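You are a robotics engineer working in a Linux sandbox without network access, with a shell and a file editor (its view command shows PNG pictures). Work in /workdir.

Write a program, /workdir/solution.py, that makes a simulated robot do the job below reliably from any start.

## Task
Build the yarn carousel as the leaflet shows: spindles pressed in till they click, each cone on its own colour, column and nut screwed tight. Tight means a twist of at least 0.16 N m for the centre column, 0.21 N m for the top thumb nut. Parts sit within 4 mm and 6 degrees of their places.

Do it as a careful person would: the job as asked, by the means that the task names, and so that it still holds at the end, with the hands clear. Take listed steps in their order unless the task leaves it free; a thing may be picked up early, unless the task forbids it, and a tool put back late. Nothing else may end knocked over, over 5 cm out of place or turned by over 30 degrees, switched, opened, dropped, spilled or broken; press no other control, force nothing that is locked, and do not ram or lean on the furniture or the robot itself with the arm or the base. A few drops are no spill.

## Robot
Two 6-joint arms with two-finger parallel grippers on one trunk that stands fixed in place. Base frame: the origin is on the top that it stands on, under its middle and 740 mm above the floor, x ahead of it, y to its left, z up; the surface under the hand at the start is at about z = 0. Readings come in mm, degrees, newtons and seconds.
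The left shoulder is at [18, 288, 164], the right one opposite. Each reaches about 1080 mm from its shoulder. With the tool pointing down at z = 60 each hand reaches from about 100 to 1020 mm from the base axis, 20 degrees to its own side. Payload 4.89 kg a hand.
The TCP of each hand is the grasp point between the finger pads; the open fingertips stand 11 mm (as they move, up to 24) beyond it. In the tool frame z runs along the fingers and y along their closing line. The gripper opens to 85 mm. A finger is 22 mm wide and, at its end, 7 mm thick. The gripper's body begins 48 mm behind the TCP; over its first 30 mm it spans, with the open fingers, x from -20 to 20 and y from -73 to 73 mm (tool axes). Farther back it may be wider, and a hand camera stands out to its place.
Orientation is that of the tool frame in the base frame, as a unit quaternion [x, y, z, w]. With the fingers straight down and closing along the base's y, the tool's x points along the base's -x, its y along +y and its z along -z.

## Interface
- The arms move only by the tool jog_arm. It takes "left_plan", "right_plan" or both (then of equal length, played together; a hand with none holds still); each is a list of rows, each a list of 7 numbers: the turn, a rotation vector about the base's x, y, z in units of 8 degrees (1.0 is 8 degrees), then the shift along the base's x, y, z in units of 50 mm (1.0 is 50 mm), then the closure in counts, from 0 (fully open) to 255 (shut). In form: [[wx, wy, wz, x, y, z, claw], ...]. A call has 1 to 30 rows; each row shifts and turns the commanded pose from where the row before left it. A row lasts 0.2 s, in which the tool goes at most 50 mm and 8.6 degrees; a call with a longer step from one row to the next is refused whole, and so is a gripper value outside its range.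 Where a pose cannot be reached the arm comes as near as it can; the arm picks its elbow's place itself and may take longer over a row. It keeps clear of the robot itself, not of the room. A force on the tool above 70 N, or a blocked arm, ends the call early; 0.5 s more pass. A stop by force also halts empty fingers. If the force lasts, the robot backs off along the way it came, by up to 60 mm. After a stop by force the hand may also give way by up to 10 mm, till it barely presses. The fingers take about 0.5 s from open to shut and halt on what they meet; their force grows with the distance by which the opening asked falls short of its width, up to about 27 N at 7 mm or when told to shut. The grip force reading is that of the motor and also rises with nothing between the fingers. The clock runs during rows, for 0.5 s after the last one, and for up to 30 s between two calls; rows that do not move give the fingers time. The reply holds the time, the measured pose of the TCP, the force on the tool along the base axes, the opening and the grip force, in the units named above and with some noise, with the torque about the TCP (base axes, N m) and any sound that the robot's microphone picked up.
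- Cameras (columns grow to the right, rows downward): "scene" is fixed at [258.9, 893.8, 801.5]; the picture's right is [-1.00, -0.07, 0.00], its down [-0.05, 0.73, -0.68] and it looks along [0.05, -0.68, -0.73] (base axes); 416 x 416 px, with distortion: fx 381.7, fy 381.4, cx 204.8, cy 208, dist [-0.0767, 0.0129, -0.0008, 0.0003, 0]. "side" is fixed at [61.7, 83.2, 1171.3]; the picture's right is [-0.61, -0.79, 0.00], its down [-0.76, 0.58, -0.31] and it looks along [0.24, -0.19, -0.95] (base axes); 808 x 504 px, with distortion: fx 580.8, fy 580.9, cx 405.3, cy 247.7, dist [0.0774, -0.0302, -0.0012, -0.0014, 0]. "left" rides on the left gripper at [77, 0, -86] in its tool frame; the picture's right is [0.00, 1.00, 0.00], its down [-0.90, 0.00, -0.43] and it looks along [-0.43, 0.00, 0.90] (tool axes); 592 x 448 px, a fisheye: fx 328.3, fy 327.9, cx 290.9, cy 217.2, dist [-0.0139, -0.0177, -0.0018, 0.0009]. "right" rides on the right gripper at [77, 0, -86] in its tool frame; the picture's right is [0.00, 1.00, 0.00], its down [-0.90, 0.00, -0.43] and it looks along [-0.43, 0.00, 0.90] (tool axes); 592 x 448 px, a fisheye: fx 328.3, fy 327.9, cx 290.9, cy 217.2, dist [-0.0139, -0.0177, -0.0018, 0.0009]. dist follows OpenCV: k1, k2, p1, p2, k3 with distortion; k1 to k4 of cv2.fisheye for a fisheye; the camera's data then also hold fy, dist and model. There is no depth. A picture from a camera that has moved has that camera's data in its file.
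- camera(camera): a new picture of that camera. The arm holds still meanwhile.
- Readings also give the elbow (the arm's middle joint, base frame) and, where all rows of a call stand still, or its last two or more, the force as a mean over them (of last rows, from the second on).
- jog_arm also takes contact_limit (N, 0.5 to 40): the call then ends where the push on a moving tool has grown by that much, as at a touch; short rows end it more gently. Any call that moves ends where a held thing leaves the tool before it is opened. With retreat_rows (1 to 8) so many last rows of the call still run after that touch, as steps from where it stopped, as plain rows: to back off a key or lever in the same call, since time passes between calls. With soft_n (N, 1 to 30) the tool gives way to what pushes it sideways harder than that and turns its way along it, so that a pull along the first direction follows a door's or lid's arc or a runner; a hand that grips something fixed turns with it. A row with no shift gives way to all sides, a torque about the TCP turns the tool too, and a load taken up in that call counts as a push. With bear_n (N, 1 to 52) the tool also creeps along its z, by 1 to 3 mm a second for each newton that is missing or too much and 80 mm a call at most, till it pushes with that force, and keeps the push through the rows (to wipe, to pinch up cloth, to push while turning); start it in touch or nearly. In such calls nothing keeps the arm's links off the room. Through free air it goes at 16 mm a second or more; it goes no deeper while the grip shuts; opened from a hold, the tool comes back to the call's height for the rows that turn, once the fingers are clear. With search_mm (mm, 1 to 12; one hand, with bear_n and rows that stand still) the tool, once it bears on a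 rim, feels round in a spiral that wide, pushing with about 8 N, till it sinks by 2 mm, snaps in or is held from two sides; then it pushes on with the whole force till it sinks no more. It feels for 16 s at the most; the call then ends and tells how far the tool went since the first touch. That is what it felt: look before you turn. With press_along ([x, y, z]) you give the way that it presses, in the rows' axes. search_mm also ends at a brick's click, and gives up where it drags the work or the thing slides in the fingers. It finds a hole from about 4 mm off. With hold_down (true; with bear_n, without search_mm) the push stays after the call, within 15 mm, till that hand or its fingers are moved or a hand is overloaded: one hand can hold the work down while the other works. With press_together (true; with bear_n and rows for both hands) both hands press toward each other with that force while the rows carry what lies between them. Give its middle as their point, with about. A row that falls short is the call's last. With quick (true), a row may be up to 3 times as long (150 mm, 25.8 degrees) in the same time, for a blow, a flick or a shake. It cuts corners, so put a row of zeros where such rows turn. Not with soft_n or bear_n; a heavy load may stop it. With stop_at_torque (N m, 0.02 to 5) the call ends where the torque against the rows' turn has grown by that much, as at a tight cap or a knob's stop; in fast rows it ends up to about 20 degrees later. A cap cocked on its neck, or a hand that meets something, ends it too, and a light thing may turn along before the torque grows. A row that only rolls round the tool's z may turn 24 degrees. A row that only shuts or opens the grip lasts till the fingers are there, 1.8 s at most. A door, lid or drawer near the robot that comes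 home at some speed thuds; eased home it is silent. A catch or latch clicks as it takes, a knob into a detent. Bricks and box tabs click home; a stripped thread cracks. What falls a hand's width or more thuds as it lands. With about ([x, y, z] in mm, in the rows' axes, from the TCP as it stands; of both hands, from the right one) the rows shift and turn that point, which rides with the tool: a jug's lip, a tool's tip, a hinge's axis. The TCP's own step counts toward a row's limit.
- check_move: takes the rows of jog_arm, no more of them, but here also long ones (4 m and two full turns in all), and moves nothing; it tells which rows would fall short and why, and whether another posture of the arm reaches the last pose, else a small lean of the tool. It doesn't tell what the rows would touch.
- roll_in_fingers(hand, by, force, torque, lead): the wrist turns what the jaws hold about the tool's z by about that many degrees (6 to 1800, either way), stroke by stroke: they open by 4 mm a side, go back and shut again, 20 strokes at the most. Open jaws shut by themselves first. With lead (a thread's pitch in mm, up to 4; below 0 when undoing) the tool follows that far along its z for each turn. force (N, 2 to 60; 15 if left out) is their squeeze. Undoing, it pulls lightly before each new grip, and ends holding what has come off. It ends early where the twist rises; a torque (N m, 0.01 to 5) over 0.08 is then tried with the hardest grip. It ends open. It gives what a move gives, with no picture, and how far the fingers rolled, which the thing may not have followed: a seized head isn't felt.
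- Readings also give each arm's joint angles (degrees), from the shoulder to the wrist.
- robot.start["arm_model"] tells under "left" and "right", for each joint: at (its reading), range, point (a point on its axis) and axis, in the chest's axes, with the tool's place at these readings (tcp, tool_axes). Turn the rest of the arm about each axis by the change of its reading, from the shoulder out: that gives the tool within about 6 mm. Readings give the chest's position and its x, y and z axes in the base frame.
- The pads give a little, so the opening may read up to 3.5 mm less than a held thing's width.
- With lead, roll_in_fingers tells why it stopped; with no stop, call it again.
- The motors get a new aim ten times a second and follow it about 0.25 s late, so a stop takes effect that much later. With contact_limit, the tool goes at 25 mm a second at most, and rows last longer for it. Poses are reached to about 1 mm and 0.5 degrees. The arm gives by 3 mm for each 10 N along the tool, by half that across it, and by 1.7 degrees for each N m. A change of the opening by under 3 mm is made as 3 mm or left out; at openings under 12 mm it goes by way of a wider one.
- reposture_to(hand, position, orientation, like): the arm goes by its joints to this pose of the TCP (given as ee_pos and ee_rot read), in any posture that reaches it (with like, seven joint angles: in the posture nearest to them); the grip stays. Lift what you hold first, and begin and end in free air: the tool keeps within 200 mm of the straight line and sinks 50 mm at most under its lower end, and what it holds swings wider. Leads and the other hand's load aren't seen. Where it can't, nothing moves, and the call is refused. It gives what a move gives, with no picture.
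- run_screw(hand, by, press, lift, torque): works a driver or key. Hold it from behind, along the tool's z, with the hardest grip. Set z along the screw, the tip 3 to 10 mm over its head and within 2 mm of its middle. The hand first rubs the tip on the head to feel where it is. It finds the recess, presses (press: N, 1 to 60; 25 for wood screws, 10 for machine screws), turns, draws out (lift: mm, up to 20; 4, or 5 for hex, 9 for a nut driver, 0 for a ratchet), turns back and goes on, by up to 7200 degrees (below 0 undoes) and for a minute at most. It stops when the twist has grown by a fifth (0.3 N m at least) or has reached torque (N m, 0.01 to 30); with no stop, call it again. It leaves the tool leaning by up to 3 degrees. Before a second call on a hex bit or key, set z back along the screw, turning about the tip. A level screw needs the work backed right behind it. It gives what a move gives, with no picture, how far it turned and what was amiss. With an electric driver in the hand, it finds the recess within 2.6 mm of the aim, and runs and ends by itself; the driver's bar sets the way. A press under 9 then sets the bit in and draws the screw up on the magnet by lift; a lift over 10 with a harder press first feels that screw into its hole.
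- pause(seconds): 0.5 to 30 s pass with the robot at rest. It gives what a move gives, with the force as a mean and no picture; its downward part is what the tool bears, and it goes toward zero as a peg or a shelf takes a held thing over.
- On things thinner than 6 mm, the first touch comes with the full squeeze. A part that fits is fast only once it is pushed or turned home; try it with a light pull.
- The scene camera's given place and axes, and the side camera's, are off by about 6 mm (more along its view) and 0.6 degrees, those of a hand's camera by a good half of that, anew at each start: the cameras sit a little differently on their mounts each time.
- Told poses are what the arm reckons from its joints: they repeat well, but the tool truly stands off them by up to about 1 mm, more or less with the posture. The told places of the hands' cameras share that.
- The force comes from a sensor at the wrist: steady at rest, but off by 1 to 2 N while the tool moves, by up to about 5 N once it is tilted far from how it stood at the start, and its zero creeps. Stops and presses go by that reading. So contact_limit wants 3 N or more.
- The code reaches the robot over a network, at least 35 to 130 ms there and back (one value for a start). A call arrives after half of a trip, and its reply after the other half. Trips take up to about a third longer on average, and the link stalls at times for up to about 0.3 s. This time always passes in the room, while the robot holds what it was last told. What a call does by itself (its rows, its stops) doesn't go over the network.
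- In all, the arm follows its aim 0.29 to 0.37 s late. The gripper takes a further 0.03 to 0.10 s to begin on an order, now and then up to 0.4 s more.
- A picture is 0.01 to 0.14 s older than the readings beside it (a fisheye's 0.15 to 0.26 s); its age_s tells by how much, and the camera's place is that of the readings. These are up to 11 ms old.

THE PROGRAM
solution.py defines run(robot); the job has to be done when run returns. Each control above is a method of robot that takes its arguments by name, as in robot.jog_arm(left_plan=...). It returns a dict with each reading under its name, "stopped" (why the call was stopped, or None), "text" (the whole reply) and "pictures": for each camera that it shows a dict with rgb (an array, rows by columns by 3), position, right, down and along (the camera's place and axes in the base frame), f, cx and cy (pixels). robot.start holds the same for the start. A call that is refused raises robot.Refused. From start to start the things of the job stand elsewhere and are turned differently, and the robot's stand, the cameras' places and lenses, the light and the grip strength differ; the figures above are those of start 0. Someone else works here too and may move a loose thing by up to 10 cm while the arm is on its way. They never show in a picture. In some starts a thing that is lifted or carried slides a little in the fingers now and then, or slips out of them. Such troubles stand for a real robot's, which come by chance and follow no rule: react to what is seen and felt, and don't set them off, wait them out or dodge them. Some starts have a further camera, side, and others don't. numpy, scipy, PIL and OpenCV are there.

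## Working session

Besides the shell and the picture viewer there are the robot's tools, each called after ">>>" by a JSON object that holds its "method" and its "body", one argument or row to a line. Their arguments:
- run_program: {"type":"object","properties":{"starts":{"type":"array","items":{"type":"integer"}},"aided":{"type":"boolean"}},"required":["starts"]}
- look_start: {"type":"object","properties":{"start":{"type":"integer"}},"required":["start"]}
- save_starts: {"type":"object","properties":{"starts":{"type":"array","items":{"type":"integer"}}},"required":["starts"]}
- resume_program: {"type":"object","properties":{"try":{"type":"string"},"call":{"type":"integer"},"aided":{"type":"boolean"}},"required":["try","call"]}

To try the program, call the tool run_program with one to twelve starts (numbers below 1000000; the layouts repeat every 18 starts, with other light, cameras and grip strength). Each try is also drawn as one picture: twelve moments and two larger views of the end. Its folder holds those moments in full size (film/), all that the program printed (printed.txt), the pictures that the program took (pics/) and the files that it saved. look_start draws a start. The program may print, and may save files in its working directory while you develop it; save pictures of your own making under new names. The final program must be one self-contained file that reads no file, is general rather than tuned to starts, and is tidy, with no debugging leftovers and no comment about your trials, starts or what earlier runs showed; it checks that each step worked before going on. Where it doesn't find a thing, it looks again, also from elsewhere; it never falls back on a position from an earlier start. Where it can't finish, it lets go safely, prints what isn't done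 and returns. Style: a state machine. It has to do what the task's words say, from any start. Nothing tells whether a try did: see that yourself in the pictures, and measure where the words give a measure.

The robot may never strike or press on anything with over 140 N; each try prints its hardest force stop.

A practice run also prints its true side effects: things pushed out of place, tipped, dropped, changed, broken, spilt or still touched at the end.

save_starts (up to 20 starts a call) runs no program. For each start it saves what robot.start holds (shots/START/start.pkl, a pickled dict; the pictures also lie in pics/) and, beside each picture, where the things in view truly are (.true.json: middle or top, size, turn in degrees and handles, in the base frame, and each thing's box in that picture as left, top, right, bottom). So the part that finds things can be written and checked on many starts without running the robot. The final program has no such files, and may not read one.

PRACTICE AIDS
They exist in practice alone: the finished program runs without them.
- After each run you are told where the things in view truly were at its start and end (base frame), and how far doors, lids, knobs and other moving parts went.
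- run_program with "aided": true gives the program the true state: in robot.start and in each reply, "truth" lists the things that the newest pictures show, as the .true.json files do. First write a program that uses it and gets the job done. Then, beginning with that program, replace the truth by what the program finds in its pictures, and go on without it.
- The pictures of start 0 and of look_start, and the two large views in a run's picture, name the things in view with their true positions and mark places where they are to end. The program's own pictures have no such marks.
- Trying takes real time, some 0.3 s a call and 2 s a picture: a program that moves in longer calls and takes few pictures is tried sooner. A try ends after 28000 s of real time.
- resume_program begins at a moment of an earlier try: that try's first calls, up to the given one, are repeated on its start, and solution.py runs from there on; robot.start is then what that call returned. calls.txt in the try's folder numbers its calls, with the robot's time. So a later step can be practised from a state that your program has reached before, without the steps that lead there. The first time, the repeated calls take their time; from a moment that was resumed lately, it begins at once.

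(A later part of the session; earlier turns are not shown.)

```bash
cd /workdir && cat src/p5.py src/tail_dev.py
```

```text
# ---------------------------------------------------------------------------------------------
# Grips
# ---------------------------------------------------------------------------------------------

FINGER_HALF_WIDTH = 11.0
LEAST_GAP = 3.0
LEAN_LIMITS = (-63.0, 50.0)


def grip_pose(part, yaw, pitch):
    """The pose at which the middle of the pads' contact lies on the part's axis."""
    kind, solid = part.kind, part.solid
    if solid.upright:
        contact, depth = solid.point([0, 0, kind.pinch + kind.bite]), kind.bite
    else:
        contact = solid.point([0, 0, np.clip(kind.pinch, solid.shape.waist, solid.shape.waist + 10.0)])
        contact = contact + max(18.0 - solid.shape.waist, 0.0) * solid.axis * (abs(solid.axis[2]) < 0.3)
        depth = float(np.clip(contact[2] - solid.lowest - 1.5, 3.0, 12.0))
    lean, side = np.radians(max(abs(pitch), 0.01)), 1.0 if pitch < 0 else -1.0
    inset = (min(depth / np.tan(lean), 2 * FINGER_HALF_WIDTH * np.cos(lean)) - depth * np.tan(lean)) / 2
    corner = contact - depth * UP + side * inset * toward(yaw)
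    axes = axes_of(pose_at(corner, yaw, pitch))
    return pose_at(corner + axes @ [side * FINGER_HALF_WIDTH, 0.0, -fingertip(kind.width)], yaw, pitch)


def look_pose(part, grip):
    """The pose on the way to a grip at which the fingertips are still well above the part."""
    lean = np.radians(grip[4])
    return backed_off(grip, (part.solid.top + 25.0 - grip[2]) / np.cos(lean) + fingertip(part.kind.width))


def approach_opening(part):
    return min(part.kind.width + 22.0, FULL_OPENING)


def in_tool(solid, place, axes):
    return Solid(solid.shape, (solid.origin - place) @ axes, axes.T @ solid.axes)


def in_room(held, place, axes):
    return Solid(held.shape, place + axes @ held.origin, axes @ held.axes)


def resting_pitch(axis):
    """For a part's axis in the tool frame: the pitch to set it down at, and whether it then stands."""
    righting = float(np.degrees(np.arctan2(-axis[0], -axis[2])))
    for turn in (0.0, -90.0, 90.0):
        if LEAN_LIMITS[0] < wrap(righting + turn) < LEAN_LIMITS[1]:
            return wrap(righting + turn), turn == 0.0
    return None, False


def putting_pose(held, place, yaw):
    """The pose at which the held part rests on the place: upright if the hand can lean so far."""
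    pose = pose_at(np.zeros(3), yaw, resting_pitch(held.axis)[0] or 0.0)
    solid = in_room(held, pose[:3], axes_of(pose))
    return shifted(pose, np.subtract(place, solid.origin if solid.upright else [*solid.middle[:2], solid.lowest]))


# ---------------------------------------------------------------------------------------------
# The job, as a state machine: each state is a method that returns the next one
# ---------------------------------------------------------------------------------------------

SURVEY_STATIONS = ((300, 25), (470, 5), (480, -28), (330, -45), (300, -80))
SURVEY_HEIGHT, PARKING = 390.0, (380, 15, 400.0)
HOVER = 25.0
MOST_SETBACKS = 12


class Job:
    def __init__(self, robot):
        self.robot = robot
        self.arms = [Arm(robot, 'left'), Arm(robot, 'right')]
        self.table = Table(self.arms)
        self.part = self.held = self.grip = None
        self.first_pictures, self.leads = [], []
        self.yaw = 0.0
        self.surveys = self.setbacks = 0

    def run(self):
        state = self.rise
        while state is not None:
            try:
                state = self.enter(state)
            except (Setback, self.robot.Refused) as setback:
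                print(f'{self.part.name if self.part else "getting ready"}: {setback}')
                self.setbacks += 1
                state = self.recover if self.setbacks < MOST_SETBACKS + 6 else self.report

    def enter(self, state):
        return state()

    # ----- helpers -----

    def other(self, arm):
        return self.arms[arm is self.arms[0]]

    def obstacles(self, arm, without=None, parked=True):
        other = self.other(arm)
        return Obstacles(self.table.posts(without), self.table.strays(), self.table.easel,
                         other.balls(other.station(*PARKING) if parked else other.pose))

    def load_balls(self, arm):
        """The hand with what it holds."""
        hand = hand_balls(max(arm.opening, arm.asked_opening))
        return hand if self.held is None or arm is not self.arm else np.vstack([hand, self.held.balls()])

    def go(self, arm, goal, rest=3):
        """Takes an arm to a pose in free air; tells whether there was a way."""
        balls, obstacles = self.load_balls(arm), self.obstacles(arm, parked=False)
        legs = arm.route_to(goal, balls, obstacles) if arm.gaps(goal[None], balls, obstacles)[0] > 8.0 else None
        if legs is not None and not arm.follow(legs, rest=rest):
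            raise Setback('the arm was stopped on its way')
        return legs is not None

    def park(self, arm):
        goal = arm.station(*PARKING)
        if np.linalg.norm(arm.place - goal[:3]) > 20.0 and not self.go(arm, goal, rest=0):
            arm.line(shifted(arm.pose, 60.0 * UP))
            if not self.go(arm, goal, rest=0):
                raise Setback(f'no way to park the {arm.side} arm')

    def take_over(self, arm):
        self.park(self.other(arm))
        self.arm = arm

    def holding(self):
        return self.held is not None and self.arm.opening > max(self.arm.asked_opening + 1.1, 4.0)

    def move(self, goal, **options):
        """A short straight move that has to go through."""
        if not self.arm.line(goal, **options):
            raise Setback('the hand was stopped')

    def held_solid(self):
        return in_room(self.held, self.arm.place, self.arm.axes)

    def underside(self):
        return self.held_solid().origin[2]

    def survey_pictures(self):
        pictures = []
        for arm in self.arms:
            self.take_over(arm)
            arm.asked_opening = FULL_OPENING
            for radius, angle in SURVEY_STATIONS:
                shift = 11.0 * (self.surveys % 3)
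                if self.go(arm, arm.station(radius - shift, angle + shift, SURVEY_HEIGHT - 2 * shift, -25.0)):
                    pictures.append((arm, arm.look()))
            tints = [picture.tint for owner, picture in pictures if owner is arm]
            arm.tint = np.median(tints, 0) if tints else arm.tint
        self.surveys += 1
        return pictures

    def views_of(self, place):
        """Pictures of a place, from above and from the sides that an arm can get to."""
        pictures = []
        for arm in sorted(self.arms, key=lambda arm: abs(apart(place, arm.base) - 400.0) + 80.0 * (arm is not self.arm)):
            self.take_over(arm)
            arm.asked_opening = FULL_OPENING
            for turn, pitch in ((-100, 15), (0, -25), (0, 20), (100, 15), (155, 10)):
                sight = pose_at(place, arm.heading_to(place) + turn + 9.0 * (self.setbacks % 3 - 1), pitch)
                if any(self.go(arm, backed_off(sight, distance)) for distance in (175.0, 240.0, 310.0)):
                    pictures.append(arm.look())
            if len(pictures) >= 3:
                break
        return pictures

    # ----- getting to know the table -----

    def rise(self):
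        for arm in self.arms:
            arm.line(pose_at([*arm.place[:2], PARKING[2]], arm.pose[3]))
        self.park(self.arms[0])
        return self.first_survey

    def first_survey(self):
        self.first_pictures = self.survey_pictures()
        self.table.take_stock([picture for _, picture in self.first_pictures])
        if self.table.foot is None or self.table.easel is None:
            raise Setback('the foot or the leaflet is not seen')
        return self.calibrate

    def calibrate(self):
        """Corrects each camera's place on its hand by views of the foot from several sides."""
        for arm in self.arms[::-1]:
            self.take_over(arm)
            if not any(self.calibrate_camera(arm) for _ in range(3)):
                print(f'the {arm.side} camera keeps its told place')
        for arm, picture in self.first_pictures:
            picture.remount(arm.mount)
        foot = self.table.foot
        self.table.take_stock([picture for _, picture in self.first_pictures])
        self.table.foot = foot
        return self.choose

    def calibrate_camera(self, arm):
        foot, pictures = self.table.foot, []
        heading = arm.heading_to(foot.origin)
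        for turn, height, pitch in ((0, 150, -20), (0, 250, 0), (-85, 145, 0), (85, 145, 0)):
            last = foot.origin
            if any(self.go(arm, pose_at(last + (height + more) * UP, heading + turn, pitch)) for more in (0, 40, 80)):
                pictures.append(arm.look())
                found = seek(FOOT, FOOT_SURFACES, pictures[-1:], waist_grid(FOOT, foot.middle, 130.0))
                if found and apart(found[0][1].origin, last) > 20.0:
                    foot.origin = found[0][1].origin
                    return False
        mount, guess = arm.mount.copy(), foot.copy()
        fit_edges(guess, pictures, reach=16.0, mount=mount)
        if len(pictures) < 3 or fit_edges(guess, pictures, mount=mount) < 0.75:
            return False
        arm.mount, foot.origin = mount, guess.origin
        return True

    def survey(self):
        """Looks over the whole table anew, for a part that is not where it was thought to be."""
        table, foot = self.table, self.table.foot
        table.take_stock([picture for _, picture in self.survey_pictures()])
        table.foot = table.foot or foot
        if table.parts[0].home and not any(table.recheck_carousel(picture, 120.0) for picture in self.views_of(foot.origin)[:2]):
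            raise Setback('the carousel is not seen')
        if self.part.solid is None:
            self.leads = table.leads(self.part) + [table.foot.origin]
            return self.search
        return self.choose

    def search(self):
        """Looks closely, from several sides, at the places where a fallen part may lie."""
        part, table = self.part, self.table
        while self.leads and part.solid is None:
            place = self.leads.pop(0)
            found = table.study(part, self.views_of(place), place)
            if found is not None and apart(found.middle, place) > 45.0:
                found = table.study(part, self.views_of(found.middle * [1, 1, 0]), found.middle)
            part.solid = found
        self.leads = []
        if part.solid is None:
            raise Setback('it is not seen')
        if part.shape not in (SPINDLE, COLUMN, NUT) and np.linalg.norm(part.solid.origin - table.seat_of(part)) < 3.0:
            part.home = part.solid.axis[2] > 0.996
        return self.choose

    # ----- taking a part -----

    def choose(self):
        part = next((part for part in self.table.parts if not part.home), None)
        if part is not self.part:
            self.part, self.setbacks = part, 0
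        if part is None or self.setbacks > MOST_SETBACKS:
            return self.withdraw
        return self.approach if part.solid is not None else self.search if self.leads else self.survey

    def grip_choices(self):
        """Grips with room for the hand, as (arm, yaw, pitch), the best first."""
        part, choices = self.part, []
        balls = np.vstack([hand_balls(approach_opening(part)), hand_balls(part.kind.width)[7:]])
        if part.solid.upright:
            turns = itertools.product(np.arange(0.0, 360.0, 15.0), (0.0, -15.0, -30.0, -45.0))
        else:
            step = 15.0 if part.solid.axis[2] < -0.95 else 180.0
            turns = itertools.product(bearing(part.solid.axis) + np.arange(0.0, 360.0, step), np.arange(-60.0, 46.0, 7.5))
        turns = list(turns)
        grips = np.array([grip_pose(part, *turn) for turn in turns])
        looks = np.array([look_pose(part, grip) for grip in grips])
        rests = [resting_pitch(part.solid.axis @ axes) for axes in axes_of(grips)]
        awkward = np.array([np.inf if pitch is None else 0.02 * pitch ** 2 + max(pitch - 10.0, 0.0) + 200.0 * (not stands)
                            for pitch, stands in rests])
        for arm in self.arms:
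            obstacles = self.obstacles(arm, part)
            gaps = np.min([arm.gaps(poses, balls, obstacles) for poses in (grips, (grips + looks) / 2, looks)], 0)
            costs = (1.6 * np.abs(grips[:, 4]) + awkward + 3.0 * np.maximum(18.0 - gaps, 0.0)
                     + 0.06 * np.abs(arm.posture(grips)[1]) + 0.03 * apart(part.solid.origin, arm.base)
                     + 4.0 * (arm is not self.arm))
            choices += [(costs[i], arm, *turns[i]) for i in np.flatnonzero((gaps >= LEAST_GAP) & np.isfinite(costs))]
        return [choice[1:] for choice in sorted(choices, key=lambda choice: choice[0])]

    def approach(self):
        """Brings a hand over the part, on a grip that the arm can make."""
        part, refusals = self.part, []
        for arm, yaw, pitch in self.grip_choices():
            if refusals.count((arm, pitch)) < 4:
                self.take_over(arm)
                if part is self.table.turntable and not refusals:
                    self.look_at_foot()
                self.grip = grip_pose(part, yaw, pitch)
                arm.asked_opening = approach_opening(part)
                tight = shifted(self.grip, 6.0 * unit(arm.base * [1, 1, 0] - self.grip[:3]))
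                legs = arm.route_to(look_pose(part, self.grip), self.load_balls(arm), self.obstacles(arm), (self.grip, tight))
                if legs is None:
                    refusals.append((arm, pitch))
                elif arm.follow(legs, rest=3):
                    return self.aim if part.solid.upright else self.take
                else:
                    raise Setback('the arm was stopped on its way')
        part.solid = None
        raise Setback('no grip can be reached')

    def look_at_foot(self):
        """The turntable will hide the foot from the hand that carries it, so that hand looks first."""
        arm = self.arm
        for height in (130.0, 130.0, 190.0):
            last = self.table.foot.origin
            if (self.go(arm, pose_at(last + height * UP, arm.heading_to(last)))
                    and self.table.recheck_carousel(arm.look(), 130.0) and apart(last, self.table.foot.origin) < 10.0):
                return
        raise Setback('the foot is not seen')

    def aim(self):
        """Looks at the part from just above; it may have been moved meanwhile."""
        part, last = self.part, self.part.solid.origin
        picture = self.arm.look()
        if not any(self.table.recheck(part, picture, span) for span in ((12.0,) if part.shape is SPINDLE else (12.0, 120.0))):
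            part.solid = None
            raise Setback('it is not where it was')
        if apart(last, part.solid.origin) > 8.0:
            return self.approach
        self.grip = grip_pose(part, *self.grip[3:])
        return self.take

    def take(self):
        arm, part = self.arm, self.part
< truncated lines 325-339 >
        self.held, part.solid, arm.sounds = held, None, ''
        self.move(shifted(arm.pose, 30.0 * UP), step=12.0)
        return self.carry

    # ----- putting it in its place -----

    def free_spots(self, radius):
        """Bare places on the mat, where a part can be set down and taken again from straight above."""
        arm = self.arm
        places = grid_points((100, 520), (-680, 680), 20.0)
        rim = places[:, None] + (radius + 15.0) * toward(np.arange(8) * 45.0)
        bare = np.any([picture.is_of(('mat',), rim) for picture in self.table.pictures], 0).all(1)
        column = np.c_[places, np.full(len(places), radius)][:, None]
        room = np.minimum(gap_to_posts(column, self.table.posts()), self.table.easel.gap(column) - 30.0)
        room = np.minimum(room, np.hypot(*(places - self.table.foot.origin)[:, :2].T) - 110.0 - radius)
        reach = np.hypot(*(places - arm.base)[:, :2].T)
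        costs = np.hypot(*(places - arm.place)[:, :2].T) + 6.0 * np.maximum(55.0 - room, 0.0)
        return places[[i for i in np.argsort(costs) if bare[i] and room[i] > 12.0 and 290.0 < reach[i] < 700.0]]

    def bring(self, place, hover):
        """Carries the held part over a place, turned so that it can come down on it; tells whether it did."""
        arm, part = self.arm, self.part
        balls, obstacles = hand_balls(part.kind.width + 14.0), self.obstacles(arm)
        spokes = bearing(self.table.turntable.solid.axes[:, 0] if part.shape is GUIDE else toward(0.0))
        yaws = np.arange(0.0, 360.0, 10.0) + spokes - wrap(bearing(self.held_solid().axes[:, 0]) - arm.pose[3])
        lows = np.array([putting_pose(self.held, place, yaw) for yaw in yaws])
        highs = lows + [0, 0, hover - place[2], 0, 0]
        gaps = np.minimum(arm.gaps(lows, balls, obstacles), arm.gaps(highs, balls, obstacles))
        rolls, roll_now = arm.posture(lows)[1], arm.posture(arm.pose[None])[1][0]
        costs = (3.0 * np.maximum(15.0 - gaps, 0.0) + 0.03 * np.abs(rolls - roll_now)
                 + (0.3 if part.kind.twist else 0.04) * np.abs(rolls)
                 + 50.0 * (part.shape is GUIDE) * (np.arange(len(yaws)) % 12 > 0)
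                 + 15.0 * (self.setbacks > 0) * (np.abs(wrap(yaws - self.yaw)) < 35.0))
        for i in [i for i in np.argsort(costs) if gaps[i] >= 0.0][:8]:
            legs = arm.route_to(highs[i], self.load_balls(arm), obstacles, (lows[i],))
            if legs is not None:
                self.yaw = yaws[i]
                if not arm.follow(legs, step=32.0, rest=3):
                    raise Setback('the carry was cut short')
                return True
        return False

    def carry(self):
        kind = self.part.kind
        pitch, stands = resting_pitch(self.held.axis)
        if not stands or abs(pitch) > 10.0 and kind.shape is not SPINDLE:
            return self.set_down
        if not self.bring(self.table.seat_of(self.part), max(kind.entry, self.table.foot.top * (kind.seat < 24)) + HOVER):
            return self.set_down
        return self.align

    def set_down(self):
        """Puts the held part on a bare place of the mat, to take it anew."""
        arm, part = self.arm, self.part
        if part.shape is SPINDLE and resting_pitch(self.held.axis)[1]:
            self.held = self.held.flipped()
        stands = resting_pitch(self.held.axis)[1]
        for spot in self.free_spots(part.shape.radius if stands else 0.6 * max(part.shape.height, 50.0))[:60:4]:
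            if self.bring(spot, 22.0):
                self.recheck_held(arm.look())
                self.move(putting_pose(self.held, spot + 8.0 * UP, self.yaw), step=5.0, contact_limit=6.0)
                arm.lower(18.0, 1.2, 4.0)
                part.solid = Solid(part.shape, spot) if stands else self.held_solid()
                self.let_go()
                if not stands:
                    part.solid, self.leads = None, [spot]
                return self.choose
        raise Setback('no bare place to set it down')

    def recheck_held(self, picture):
        """Measures how the part sits in the fingers, where it may have slid or tipped."""
        place, axes = picture.tcp, picture.tool_axes
        best, best_share = None, 0.45
        pads = place + axes[:, 2] * (fingertip(self.part.kind.width) - 0.5 * self.part.kind.bite)
        for slide in (0.0, 4.0, 8.0, 13.0):
            guess = in_room(self.held, place - slide * UP, axes)
            tip = np.r_[np.cross(axes[:, 1], guess.origin - pads), axes[:, 1]]
            freedom = np.array([np.r_[0.7 * axes[:, 0], 0, 0, 0], np.r_[0.4 * axes[:, 1], 0, 0, 0],
                                np.r_[2.0 * UP, 0, 0, 0], 0.03 * tip, np.r_[0, 0, 0, 0.1 * guess.axis]]).T
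            share = fit_edges(guess, [picture], freedom, reach=5.0)
            if share > best_share + (0.06 if best else 0.0):
                best, best_share = guess, share
        if best is not None:
            self.held = in_tool(best, place, axes)

    def align(self):
        """Looks at the held part and at its place in one picture."""
        arm, table = self.arm, self.table
        if not self.holding():
            raise Setback('it has left the fingers')
        picture, last = arm.look(), table.seat_of(self.part)
        self.recheck_held(picture)
        if self.part is not table.turntable:
            if not any(table.recheck_carousel(picture, span, [self.held_solid()]) for span in (10.0, 120.0)):
                raise Setback('the carousel is not seen')
        tipped = abs(putting_pose(self.held, last, self.yaw)[4] - arm.pose[4]) > 10.0
        return self.carry if tipped or apart(last, table.seat_of(self.part)) > 12.0 else self.insert

    def insert(self):
        """Lowers the part onto its peg or into its socket, and feels for the hole where it meets the rim."""
        arm, kind = self.arm, self.part.kind
        place = self.table.seat_of(self.part)
        arm.settle(putting_pose(self.held, [*place[:2], kind.entry + 4.0], self.yaw))
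        engaged = kind.entry - (3.0 if kind.twist else 5.0)
        if self.holding():
            arm.lower(self.underside() - engaged + 2.0, 1.2, 5.0)
        if self.holding() and self.underside() > engaged:
            arm.line(arm.pose, rest=10, bear_n=6.0, search_mm=4.0 + min(self.setbacks, 3), press_along=[0, 0, -1])
        if not self.holding():
            raise Setback('it has left the fingers')
        if self.underside() > engaged + 0.7:
            raise Setback('it did not go in')
        return self.screw if kind.twist else self.press if kind.shape is SPINDLE else self.slide_home

    def slide_home(self):
        arm, kind = self.arm, self.part.kind
        arm.lower(self.underside() - kind.seat - 5.0, 4.0, 9.0)
        for push in (5.0, 10.0):
            if self.holding() and self.underside() > kind.seat + 2.5:
                arm.lower(self.underside() - kind.seat + 3.0, 1.2, push)
        if self.holding() and self.underside() > kind.seat + 4.0:
            raise Setback('it stuck on the way down')
        return self.release

    def press(self):
        """Presses a spindle into its socket till it clicks."""
        arm, part = self.arm, self.part
        arm.lower(self.underside() - part.kind.seat + (9.0 if abs(arm.pose[4]) < 20.0 else 1.0), 1.0, 20.0)
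        arm.adopt_pose()
        if arm.clicked:
            return self.release
        part.solid = Solid(SPINDLE, self.table.seat_of(part))
        self.let_go()
        return self.press_on_top

    def press_on_top(self):
        """A spindle that slid in the fingers before it clicked is pressed by their shut tips."""
        arm, part = self.arm, self.part
        yaw = arm.heading_to(part.solid.origin)
        if not (self.go(arm, pose_at(part.solid.origin + (SPINDLE.height + 50.0) * UP, yaw))
                and self.table.recheck(part, arm.look(), 6.0)):
            part.solid, self.leads = None, [self.table.seat_of(part) * [1, 1, 0]]
            raise Setback('it does not stand in its socket')
        arm.set_opening(0.0, rest=5)
        arm.settle(pose_at(part.solid.origin + (SPINDLE.height + fingertip(0.0) + 6.0) * UP, yaw))
        arm.lower(22.0, 1.0, 33.0)
        arm.line(shifted(arm.pose, 30.0 * UP), step=10.0)
        arm.set_opening(approach_opening(part))
        if not arm.clicked:
            raise Setback('it did not click')
        part.solid, part.home = Solid(SPINDLE, self.table.seat_of(part)), True
        return self.verify

    def screw(self):
        """Rolls the part down its thread, till it bears the twist without turning."""
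        arm, kind = self.arm, self.part.kind
        arm.lower(self.underside() - kind.seat, 1.0, 4.0)
        for _ in range(7):
            arm.reply = self.robot.roll_in_fingers(hand=arm.side, by=1440, force=20, torque=kind.twist, lead=1.25)
            arm.adopt_pose()
            if 'torque asked' in str(arm.reply['stopped']) and arm.reply['fingers rolled'] < 10:
                return self.release
        arm.set_opening(0.0, rest=6)
        raise Setback('it does not come tight')

    def let_go(self):
        """Opens the fingers and takes the hand up and clear."""
        arm, self.held = self.arm, None
        arm.set_opening(max(arm.opening, min(self.part.kind.width + 14.0, FULL_OPENING)), rest=4)
        arm.adopt_pose()
        arm.line(shifted(arm.pose, max(self.part.solid.top + 45.0 - arm.place[2], 10.0) * UP), step=20.0, rest=3)

    def release(self):
        part = self.part
        part.solid = Solid(part.shape, self.table.seat_of(part), spun(bearing(self.held_solid().axes[:, 0])))
        part.home = True
        self.let_go()
        return self.verify

    def verify(self):
        """Checks in a picture that the part sits at its place; in doubt, from other sides too."""
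        part, table = self.part, self.table
        place = part.solid.origin * [1, 1, 0]
        if table.is_seated(part, self.arm.look()) or sum(table.is_seated(part, view) for view in self.views_of(place)) > 1:
            return self.choose
        part.solid, part.home, self.leads = None, False, [place]
        raise Setback('it is not seen at its place')

    # ----- when a step fails, and the end -----

    def recover(self):
        """Gets the hand clear, and picks the job up again from what it holds."""
        arm, part = self.arm, self.part
        arm.adopt_pose()
        if part is None:
            return self.rise if self.setbacks < 4 and not self.table.parts[0].home else self.report
        if self.holding():
            arm.line(shifted(arm.pose, max(part.kind.entry + 8.0 - self.underside(), 0.0) * UP), step=8.0, contact_limit=15.0)
        if self.holding() and self.setbacks > MOST_SETBACKS + 2:
            arm.lower(arm.place[2], 3.0, 5.0)
            part.solid = self.held_solid()
            self.let_go()
            return self.withdraw
        if self.holding():
            return self.set_down if self.setbacks > MOST_SETBACKS or self.setbacks % 4 == 0 else self.carry
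        if self.held is not None:
            self.held, self.leads = None, [arm.place * [1, 1, 0]]
        arm.set_opening(max(arm.opening, approach_opening(part)))
        arm.line(backed_off(arm.pose, 50.0), step=15.0)
        if part.solid is not None and not part.solid.upright:
            part.solid, self.leads = None, [part.solid.middle * [1, 1, 0]]
        return self.choose

    def withdraw(self):
        self.part = None
        for arm in (self.arm, self.other(self.arm)):
            self.park(arm)
        return self.report

    def report(self):
        missing = [part.name for part in self.table.parts if not part.home]
        print('Not done: ' + ', '.join(missing) if missing else 'The carousel is built.')
        return None


def run(robot):
    Job(robot).run()

import pickle as _pk, time as _time, traceback as _tb
np.set_printoptions(precision=1,suppress=True,linewidth=200)
_LOG=[]; _J=[None]; _TR=[None]; _OUT=open('trace.txt','w')
def _p(*a): print(*a,file=_OUT,flush=True)
_print=print
def print(*a,**k):
    if 'file' in k: _print(*a,**k)
    else: _print(*a); _print('!!',*a,file=_OUT,flush=True)
_look=Arm.look
def _l(self):
    r=self.robot.camera(camera=self.side); d=r['pictures'][self.side]; j=_J[0]
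    p=dict(d); p['rgb']=cv2.imencode('.png',d['rgb'])[1]
    import copy
    _LOG.append(dict(tag=j.state,part=j.part.name if j.part else None,side=self.side,pic=p,truth=r.get('truth'),place=self.place,axes=self.axes,opening=self.opening,mount=self.mount.copy(),tint=self.tint,
        held=None if j.held is None else (j.held.origin.copy(),j.held.axes.copy()),foot=None if j.table.foot is None else j.table.foot.origin.copy(),
        parts={q.name:(q.home,None if q.solid is None else (q.solid.origin.copy(),q.solid.axes.copy())) for q in j.table.parts}))
    if len(_LOG)%20==0: _pk.dump(_LOG,open('log.pkl','wb'))
    _TR[0]=r.get('truth'); _p('   pic',len(_LOG)-1)
    return Picture(d,self.mount,self.place,self.axes,self.opening,self.tint)
Arm.look=_l
class _R:
    def __init__(s,r): s.r=r; s.start=r.start; s.Refused=r.Refused; s.n=0; s.checks=0
    def __getattr__(s,k):
        f=getattr(s.r,k)
        def g(**a):
            s.n+=1; o=f(**a)
            if k=='check_move':
                s.checks+=1
                if 'short' in o['text']: _p('      check',[x[:130] for x in o['text'].split('\n') if 'short' in x])
            elif k!='camera':
                h='left' if ('left_plan' in a or a.get('hand')=='left') else 'right'
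                ex=[x[:150] for x in o['text'].split('\n') if not x.startswith(('t:','left_','right_','chest','stops so','left joints','right joints'))]
                opts={q:v for q,v in a.items() if 'plan' not in q and q!='hand'}
                if ex or opts: _p('     ',s.n,h,o['t'],o[h+'_ee_pos'],'F',o[h+'_wrist_force'],'op',o[h+'_opening'],list(opts.values()),' / '.join(ex).replace('the force on the tool changed by as much as was asked; the commanded pose now lies on the row\'s line, as far along as the tool got','CONTACT'))
            return o
        return g
class _Job(Job):
    def enter(s,state):
        s.state=state.__name__; t=_time.process_time()
        _p(s.robot.n,s.state,s.part.name if s.part else '',s.arm.side,s.arm.pose)
        try: return state()
        finally:
            if s.held is not None and s.state in('take','align','insert','slide_home','press'): _p('      held',s.held.origin,round(np.degrees(np.arctan2(-s.held.axis[0],-s.held.axis[2])),1),'under',round(s.underside(),1),'op',s.arm.opening)
            if s.state=='search': _p('      found',None if s.part.solid is None else (s.part.solid.origin,s.part.solid.axis*100))
            if s.state=='calibrate': _p([(a.mount[:3],np.degrees(a.mount[3:])*10) for a in s.arms])
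            if _time.process_time()-t>3: _p('      cpu',round(_time.process_time()-t))
def run(robot):
    j=_J[0]=_Job(_R(robot))
    try: j.run()
    except Exception: print(_tb.format_exc()[-1500:])
    _pk.dump(_LOG,open('log.pkl','wb'))
```

```bash
cd /workdir && sed -n 320,342p src/p5.py; cat src/p4.py
```

```text
        self.grip = grip_pose(part, *self.grip[3:])
        return self.take

    def take(self):
        arm, part = self.arm, self.part
        self.move(look_pose(part, self.grip))
        self.move(self.grip, step=5.0, rest=3, contact_limit=8.0)
        for _ in range(3 if part.solid.upright else 0):
            if not self.table.recheck(part, arm.look(), 8.0):
                raise Setback('it is not between the fingers')
            miss = grip_pose(part, *self.grip[3:])[:3] - arm.place
            if np.linalg.norm(miss) < 1.6:
                break
            self.move(shifted(arm.pose, miss), step=3.0, rest=3, contact_limit=8.0)
        held = in_tool(part.solid, arm.place, arm.axes)
        held = Solid(held.shape, held.origin * [1, 0, 1],
                     Rotation.align_vectors([held.axis * [1, 0, 1]], [held.axis])[0].as_matrix() @ held.axes)
        arm.set_opening(part.kind.width - 1.5 if part.shape is PAD else 0.0, rest=6)
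        if abs(arm.opening - part.kind.width) > 0.15 * part.kind.width + 2.0:
            raise Setback(f'the fingers shut at {arm.opening:.0f} mm')
        self.held, part.solid, arm.sounds = held, None, ''
        self.move(shifted(arm.pose, 30.0 * UP), step=12.0)
        return self.carry

# ---------------------------------------------------------------------------------------------
# What is known of the table
# ---------------------------------------------------------------------------------------------

@dataclass(frozen=True)
class Kind:
    """How a part is held and where it goes; heights are those of its underside, but for pinch.

    width: the opening at which the fingers hold it
    pinch: the height on the part down to which the fingers come
    bite: how far above that the middle of the grip lies
    entry, seat: where it meets its peg or socket, and where it comes to rest
    twist: the torque that it is screwed down with, in N m
    """
    shape: Shape
    width: float
    pinch: float
    bite: float
    entry: float
    seat: float
    twist: float = 0.0


KINDS = {
    'ring': Kind(RING, 53.7, 2.0, 3.5, 54.0, 12.0),
    'turntable': Kind(TURNTABLE, 41.5, 18.5, 9.0, 54.0, 20.0),
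    'spindle': Kind(SPINDLE, 11.9, 58.0, 12.0, 36.0, 24.5),
    'cone': Kind(CONE, 33.3, 28.0, 12.0, 111.5, 36.0),
    'column': Kind(COLUMN, 27.5, 64.0, 12.0, 68.0, 55.0, 0.3),
    'guide': Kind(GUIDE, 38.5, 10.5, 3.5, 183.0, 140.0),
    'pad': Kind(PAD, 41.0, 2.5, 8.0, 183.0, 156.0),
    'nut': Kind(NUT, 31.3, 3.0, 9.0, 183.0, 172.0, 0.32),
}
FOOT_SURFACES = ('dark', 'white')
RACK_TOP, RACK_PITCH, SPINDLE_IN_RACK = 27.0, 42.0, 12.0
TABLE = ((-20.0, 730.0), (-780.0, 780.0))


@dataclass(eq=False)
class Part:
    name: str
    kind: Kind
    surfaces: tuple
    socket: int = None
    solid: Solid = None
    home: bool = False

    @property
    def shape(self):
        return self.kind.shape


def leaflet_parts():
    """The parts in the order of the leaflet."""
    return ([Part('thrust ring', KINDS['ring'], ('white',)), Part('turntable', KINDS['turntable'], ('wood',) + COLOURS)]
            + [Part(f'spindle on {colour}', KINDS['spindle'], ('wood',), i) for i, colour in enumerate(COLOURS)]
            + [Part(f'{colour} cone', KINDS['cone'], (colour,), i) for i, colour in enumerate(COLOURS)]
            + [Part('centre column', KINDS['column'], ('wood',)), Part('yarn guide', KINDS['guide'], ('wood',)),
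               Part('felt pad', KINDS['pad'], ('pink',)), Part('thumb nut', KINDS['nut'], ('wood',))])


class Table:
    def __init__(self, arms):
        self.parts = leaflet_parts()
        self.turntable = self.parts[1]
        self.foot = self.rack = self.easel = None
        self.fixed_posts = TRUNK_POSTS + [(*arm.base[:2], *size) for arm in arms for size in ((76, 100), (62, 235))]
        self.pictures = []

    def solids(self, without=None):
        return [part.solid for part in self.parts if part.solid is not None and part is not without]

    def posts(self, without=None):
        posts = self.fixed_posts + [post for solid in self.solids(without) for post in solid.posts()]
        if self.foot is not None:
            posts += self.foot.posts()
        if self.rack is not None:
            posts += [(*self.rack.point([0, 0, z])[:2], 27.0, RACK_TOP) for z in np.linspace(12, 248, 11)]
        return np.array(posts, float)

    def strays(self):
        posts = [post for part in self.parts if part.solid is not None and not part.home for post in part.solid.posts()]
        return np.reshape(posts, (-1, 4)) + [0.0, 0.0, 100.0, 0.0]

    def blockers(self, part, place):
        """The things about a place that may hide some of a part."""
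        solids = self.solids(part) + [solid for solid in (self.foot, self.rack) if solid is not None]
        return [solid for solid in solids if apart(solid.middle, place) < 200]

    def seat_of(self, part):
        """Where the middle of a part's underside belongs."""
        place = self.foot.origin if part.socket is None else self.turntable.solid.point(SOCKETS[part.socket])
        return np.array([place[0], place[1], part.kind.seat])

    def move_carousel(self, origin, axes=None):
        """Takes the foot to be at a new place, with all that is built on it."""
        self.foot.origin = origin * [1, 1, 0]
        for part in self.parts:
            if part.home:
                part.solid = Solid(part.shape, self.seat_of(part), part.solid.axes)
                if part is self.turntable and axes is not None:
                    part.solid.axes = axes

    def is_taken(self, solid, part=None):
        """Whether something else is known to be where this solid would be."""
        if self.easel is not None and self.easel.gap(np.r_[solid.middle, 0.0][None, None])[0] < 5.0:
            return True
        radius = min(solid.shape.drums[0][1], 20.0)
        posts = self.posts(part)
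        over = np.hypot(*(posts[:, :2] - solid.middle[:2]).T) < posts[:, 2] + 0.5 * radius
        return bool((over & (posts[:, 3] > solid.lowest + 5.0)).any())

    def measure(self, last, surfaces, picture, span, blockers, ground=('mat',)):
        """A thing as a picture shows it, up to span from its last place and standing as it did; or None."""
        found = seek(last.shape, surfaces, [picture], waist_grid(last.shape, last.middle, span), last.axis[None],
                     0.35, ground=ground, blockers=blockers)
        guesses = [(last.copy(), 5.0)] + [(guess, 1.6 * last.shape.band) for _, guess in found[:3]]
        best, best_share = None, 0.55
        for guess, reach in guesses:
            find_spin(guess, [picture], bearing(last.axes[:, 0]))
            share = fit_edges(guess, [picture], reach=reach, blockers=blockers)
            filled = outline_scores(guess.shape, surfaces, guess.middle[None], guess.axis[None], [picture], ground, blockers)
            if share > best_share + (0.05 if best else 0.0) and filled[0] > 0.3:
                best, best_share = guess, share
        return best

    def recheck_carousel(self, picture, span=14.0, blockers=()):
        """Measures the foot, or the turntable once it is on, in a picture; tells whether that worked."""
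        last, surfaces = (self.turntable.solid, self.turntable.surfaces) if self.turntable.home else (self.foot, FOOT_SURFACES)
        found = self.measure(last, surfaces, picture, span, [*blockers, *self.solids(self.turntable)])
        if found is not None:
            self.move_carousel(found.origin, found.axes)
        return found is not None

    def recheck(self, part, picture, span):
        """Measures a loose part in a picture; tells whether that worked."""
        blockers = self.blockers(part, part.solid.origin)
        found = self.measure(part.solid, part.surfaces, picture, span, blockers, ('mat',) if span > 30 else None)
        if found is None or span > 30 and self.is_taken(found, part):
            return False
        part.solid = found
        return True

    def take_stock(self, pictures):
        """Finds the foot, the rack and all loose parts that stand upright in pictures of the whole table."""
        self.pictures = pictures
        self.easel = self.easel or find_easel(pictures)
        loose = [part for part in self.parts if not part.home]
        for part in loose:
            part.solid = None
        self.rack = None
        if not self.parts[0].home:
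            self.foot = None
            feet = seek(FOOT, FOOT_SURFACES, pictures, grid_points(*TABLE, 6.0, FOOT.waist), least=0.7)
            self.foot = feet[0][1] if feet else None
            if self.foot is not None:
                fit_edges(self.foot, pictures)
        racks = seek(RACK, ('wood',), pictures, grid_points(*TABLE, 8.0, 13.0), toward(np.arange(0.0, 180.0, 3.0)))
        self.rack = Solid(RACK, racks[0][1].origin - 8.0 * UP, racks[0][1].axes) if racks else None
        sightings = []
        for part in loose:
            if part.shape is not SPINDLE:
                places = grid_points(*TABLE, 0.9 * part.shape.band, part.shape.waist)
                found = [item for item in seek(part.shape, part.surfaces, pictures, places) if not self.is_taken(item[1])]
                sightings += [(score, part, solid) for score, solid in found[:4]]
        for score, part, solid in sorted(sightings, key=lambda sighting: -sighting[0]):
            if part.solid is None and not self.is_taken(solid):
                find_spin(solid, pictures)
                if score + fit_edges(solid, pictures, reach=3.0) > 0.9:
                    part.solid = solid
        if self.rack is not None:
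            line = self.rack.point([[0, 0, z] for z in np.arange(0.0, 262.0, 2.0)])
            places = (line[:, None] + np.arange(-10.0, 10.1, 2.0)[:, None] * np.cross(UP, self.rack.axis)).reshape(-1, 3)
            places[:, 2] = SPINDLE_IN_RACK + SPINDLE.waist
            found = []
            for _, solid in seek(SPINDLE, ('wood',), pictures, places, least=0.7, ground=None):
                if all(apart(solid.origin, other.origin) > 0.75 * RACK_PITCH for other in found):
                    found.append(solid)
            spindles = [part for part in loose if part.shape is SPINDLE]
            found = sorted(found[:len(spindles)], key=lambda solid: -solid.origin[1])
            for part, solid in zip(spindles[::-1], found[::-1]):
                fit_edges(solid, pictures, reach=2.0, blockers=[self.rack])
                part.solid = solid

    def bare(self, places, margin):
        """Those of the places on the mat that no known thing stands on."""
        posts = self.posts()
        for x, y, radius, _ in posts:
            places = places[np.hypot(places[:, 0] - x, places[:, 1] - y) > radius + margin]
        return places[self.easel.gap(np.c_[places, np.zeros(len(places))][:, None]) > margin]

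    def leads(self, part):
        """Places at which the pictures of the whole table may show a fallen part, the likeliest first."""
        shape = part.shape
        grounds = self.bare(grid_points(*TABLE, 0.9 * shape.band), 3.0)
        found = sorted(seek_fallen(shape, part.surfaces, self.pictures, grounds, shape.rests), key=lambda item: -item[0])
        middles = np.reshape([solid.middle for _, solid in found], (-1, 3))
        return [middles[i] * [1, 1, 0] for i in peaks(np.array([score for score, _ in found]), middles, 0.4, 80.0)[:3]]

    def study(self, part, pictures, centre):
        """A fallen part as pictures from several sides show it about a place, however it lies; or None."""
        shape, blockers = part.shape, self.blockers(part, centre)
        about = grid_points(centre[0] + [-130.0, 130.0], centre[1] + [-130.0, 130.0], 0.9 * shape.band)
        found = seek_fallen(shape, part.surfaces, pictures, self.bare(about, -4.0), shape.rests, blockers=blockers)
        deck = about[np.hypot(*(about - self.foot.origin)[:, :2].T) < 88.0] + (36.0 if self.turntable.home else 12.0) * UP
        found += seek_fallen(shape, part.surfaces, pictures, deck, shape.rests, ground=None, blockers=blockers)
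        guesses = [solid for _, solid in sorted(found, key=lambda item: -item[0]) if not self.is_taken(solid)][:8]
        guesses += [solid.flipped() for solid in guesses if abs(solid.axis[2]) < 0.5]
        guesses += [Solid(shape, self.seat_of(part) + rise * UP) for rise in (0.0, 5.0)]
        best, best_merit = None, 1.1
        for guess in guesses:
            find_spin(guess, pictures)
            share = fit_edges(guess, pictures, TUMBLING, 5.0, blockers)
            merit = share + outline_scores(shape, part.surfaces, guess.middle[None], guess.axis[None], pictures, None, blockers)[0]
            if merit > best_merit:
                best, best_merit = guess, merit
        return best

    def is_seated(self, part, picture):
        """Whether a picture shows a part where it belongs."""
        self.recheck_carousel(picture)
        guess = part.solid.copy()
        share = fit_edges(guess, [picture], np.diag([0.5, 0.5, 3.0, 0.01, 0.01, 0.0]), blockers=self.blockers(part, guess.origin))
        return share > 0.55 and np.linalg.norm(guess.origin - part.solid.origin) < 3.0
```

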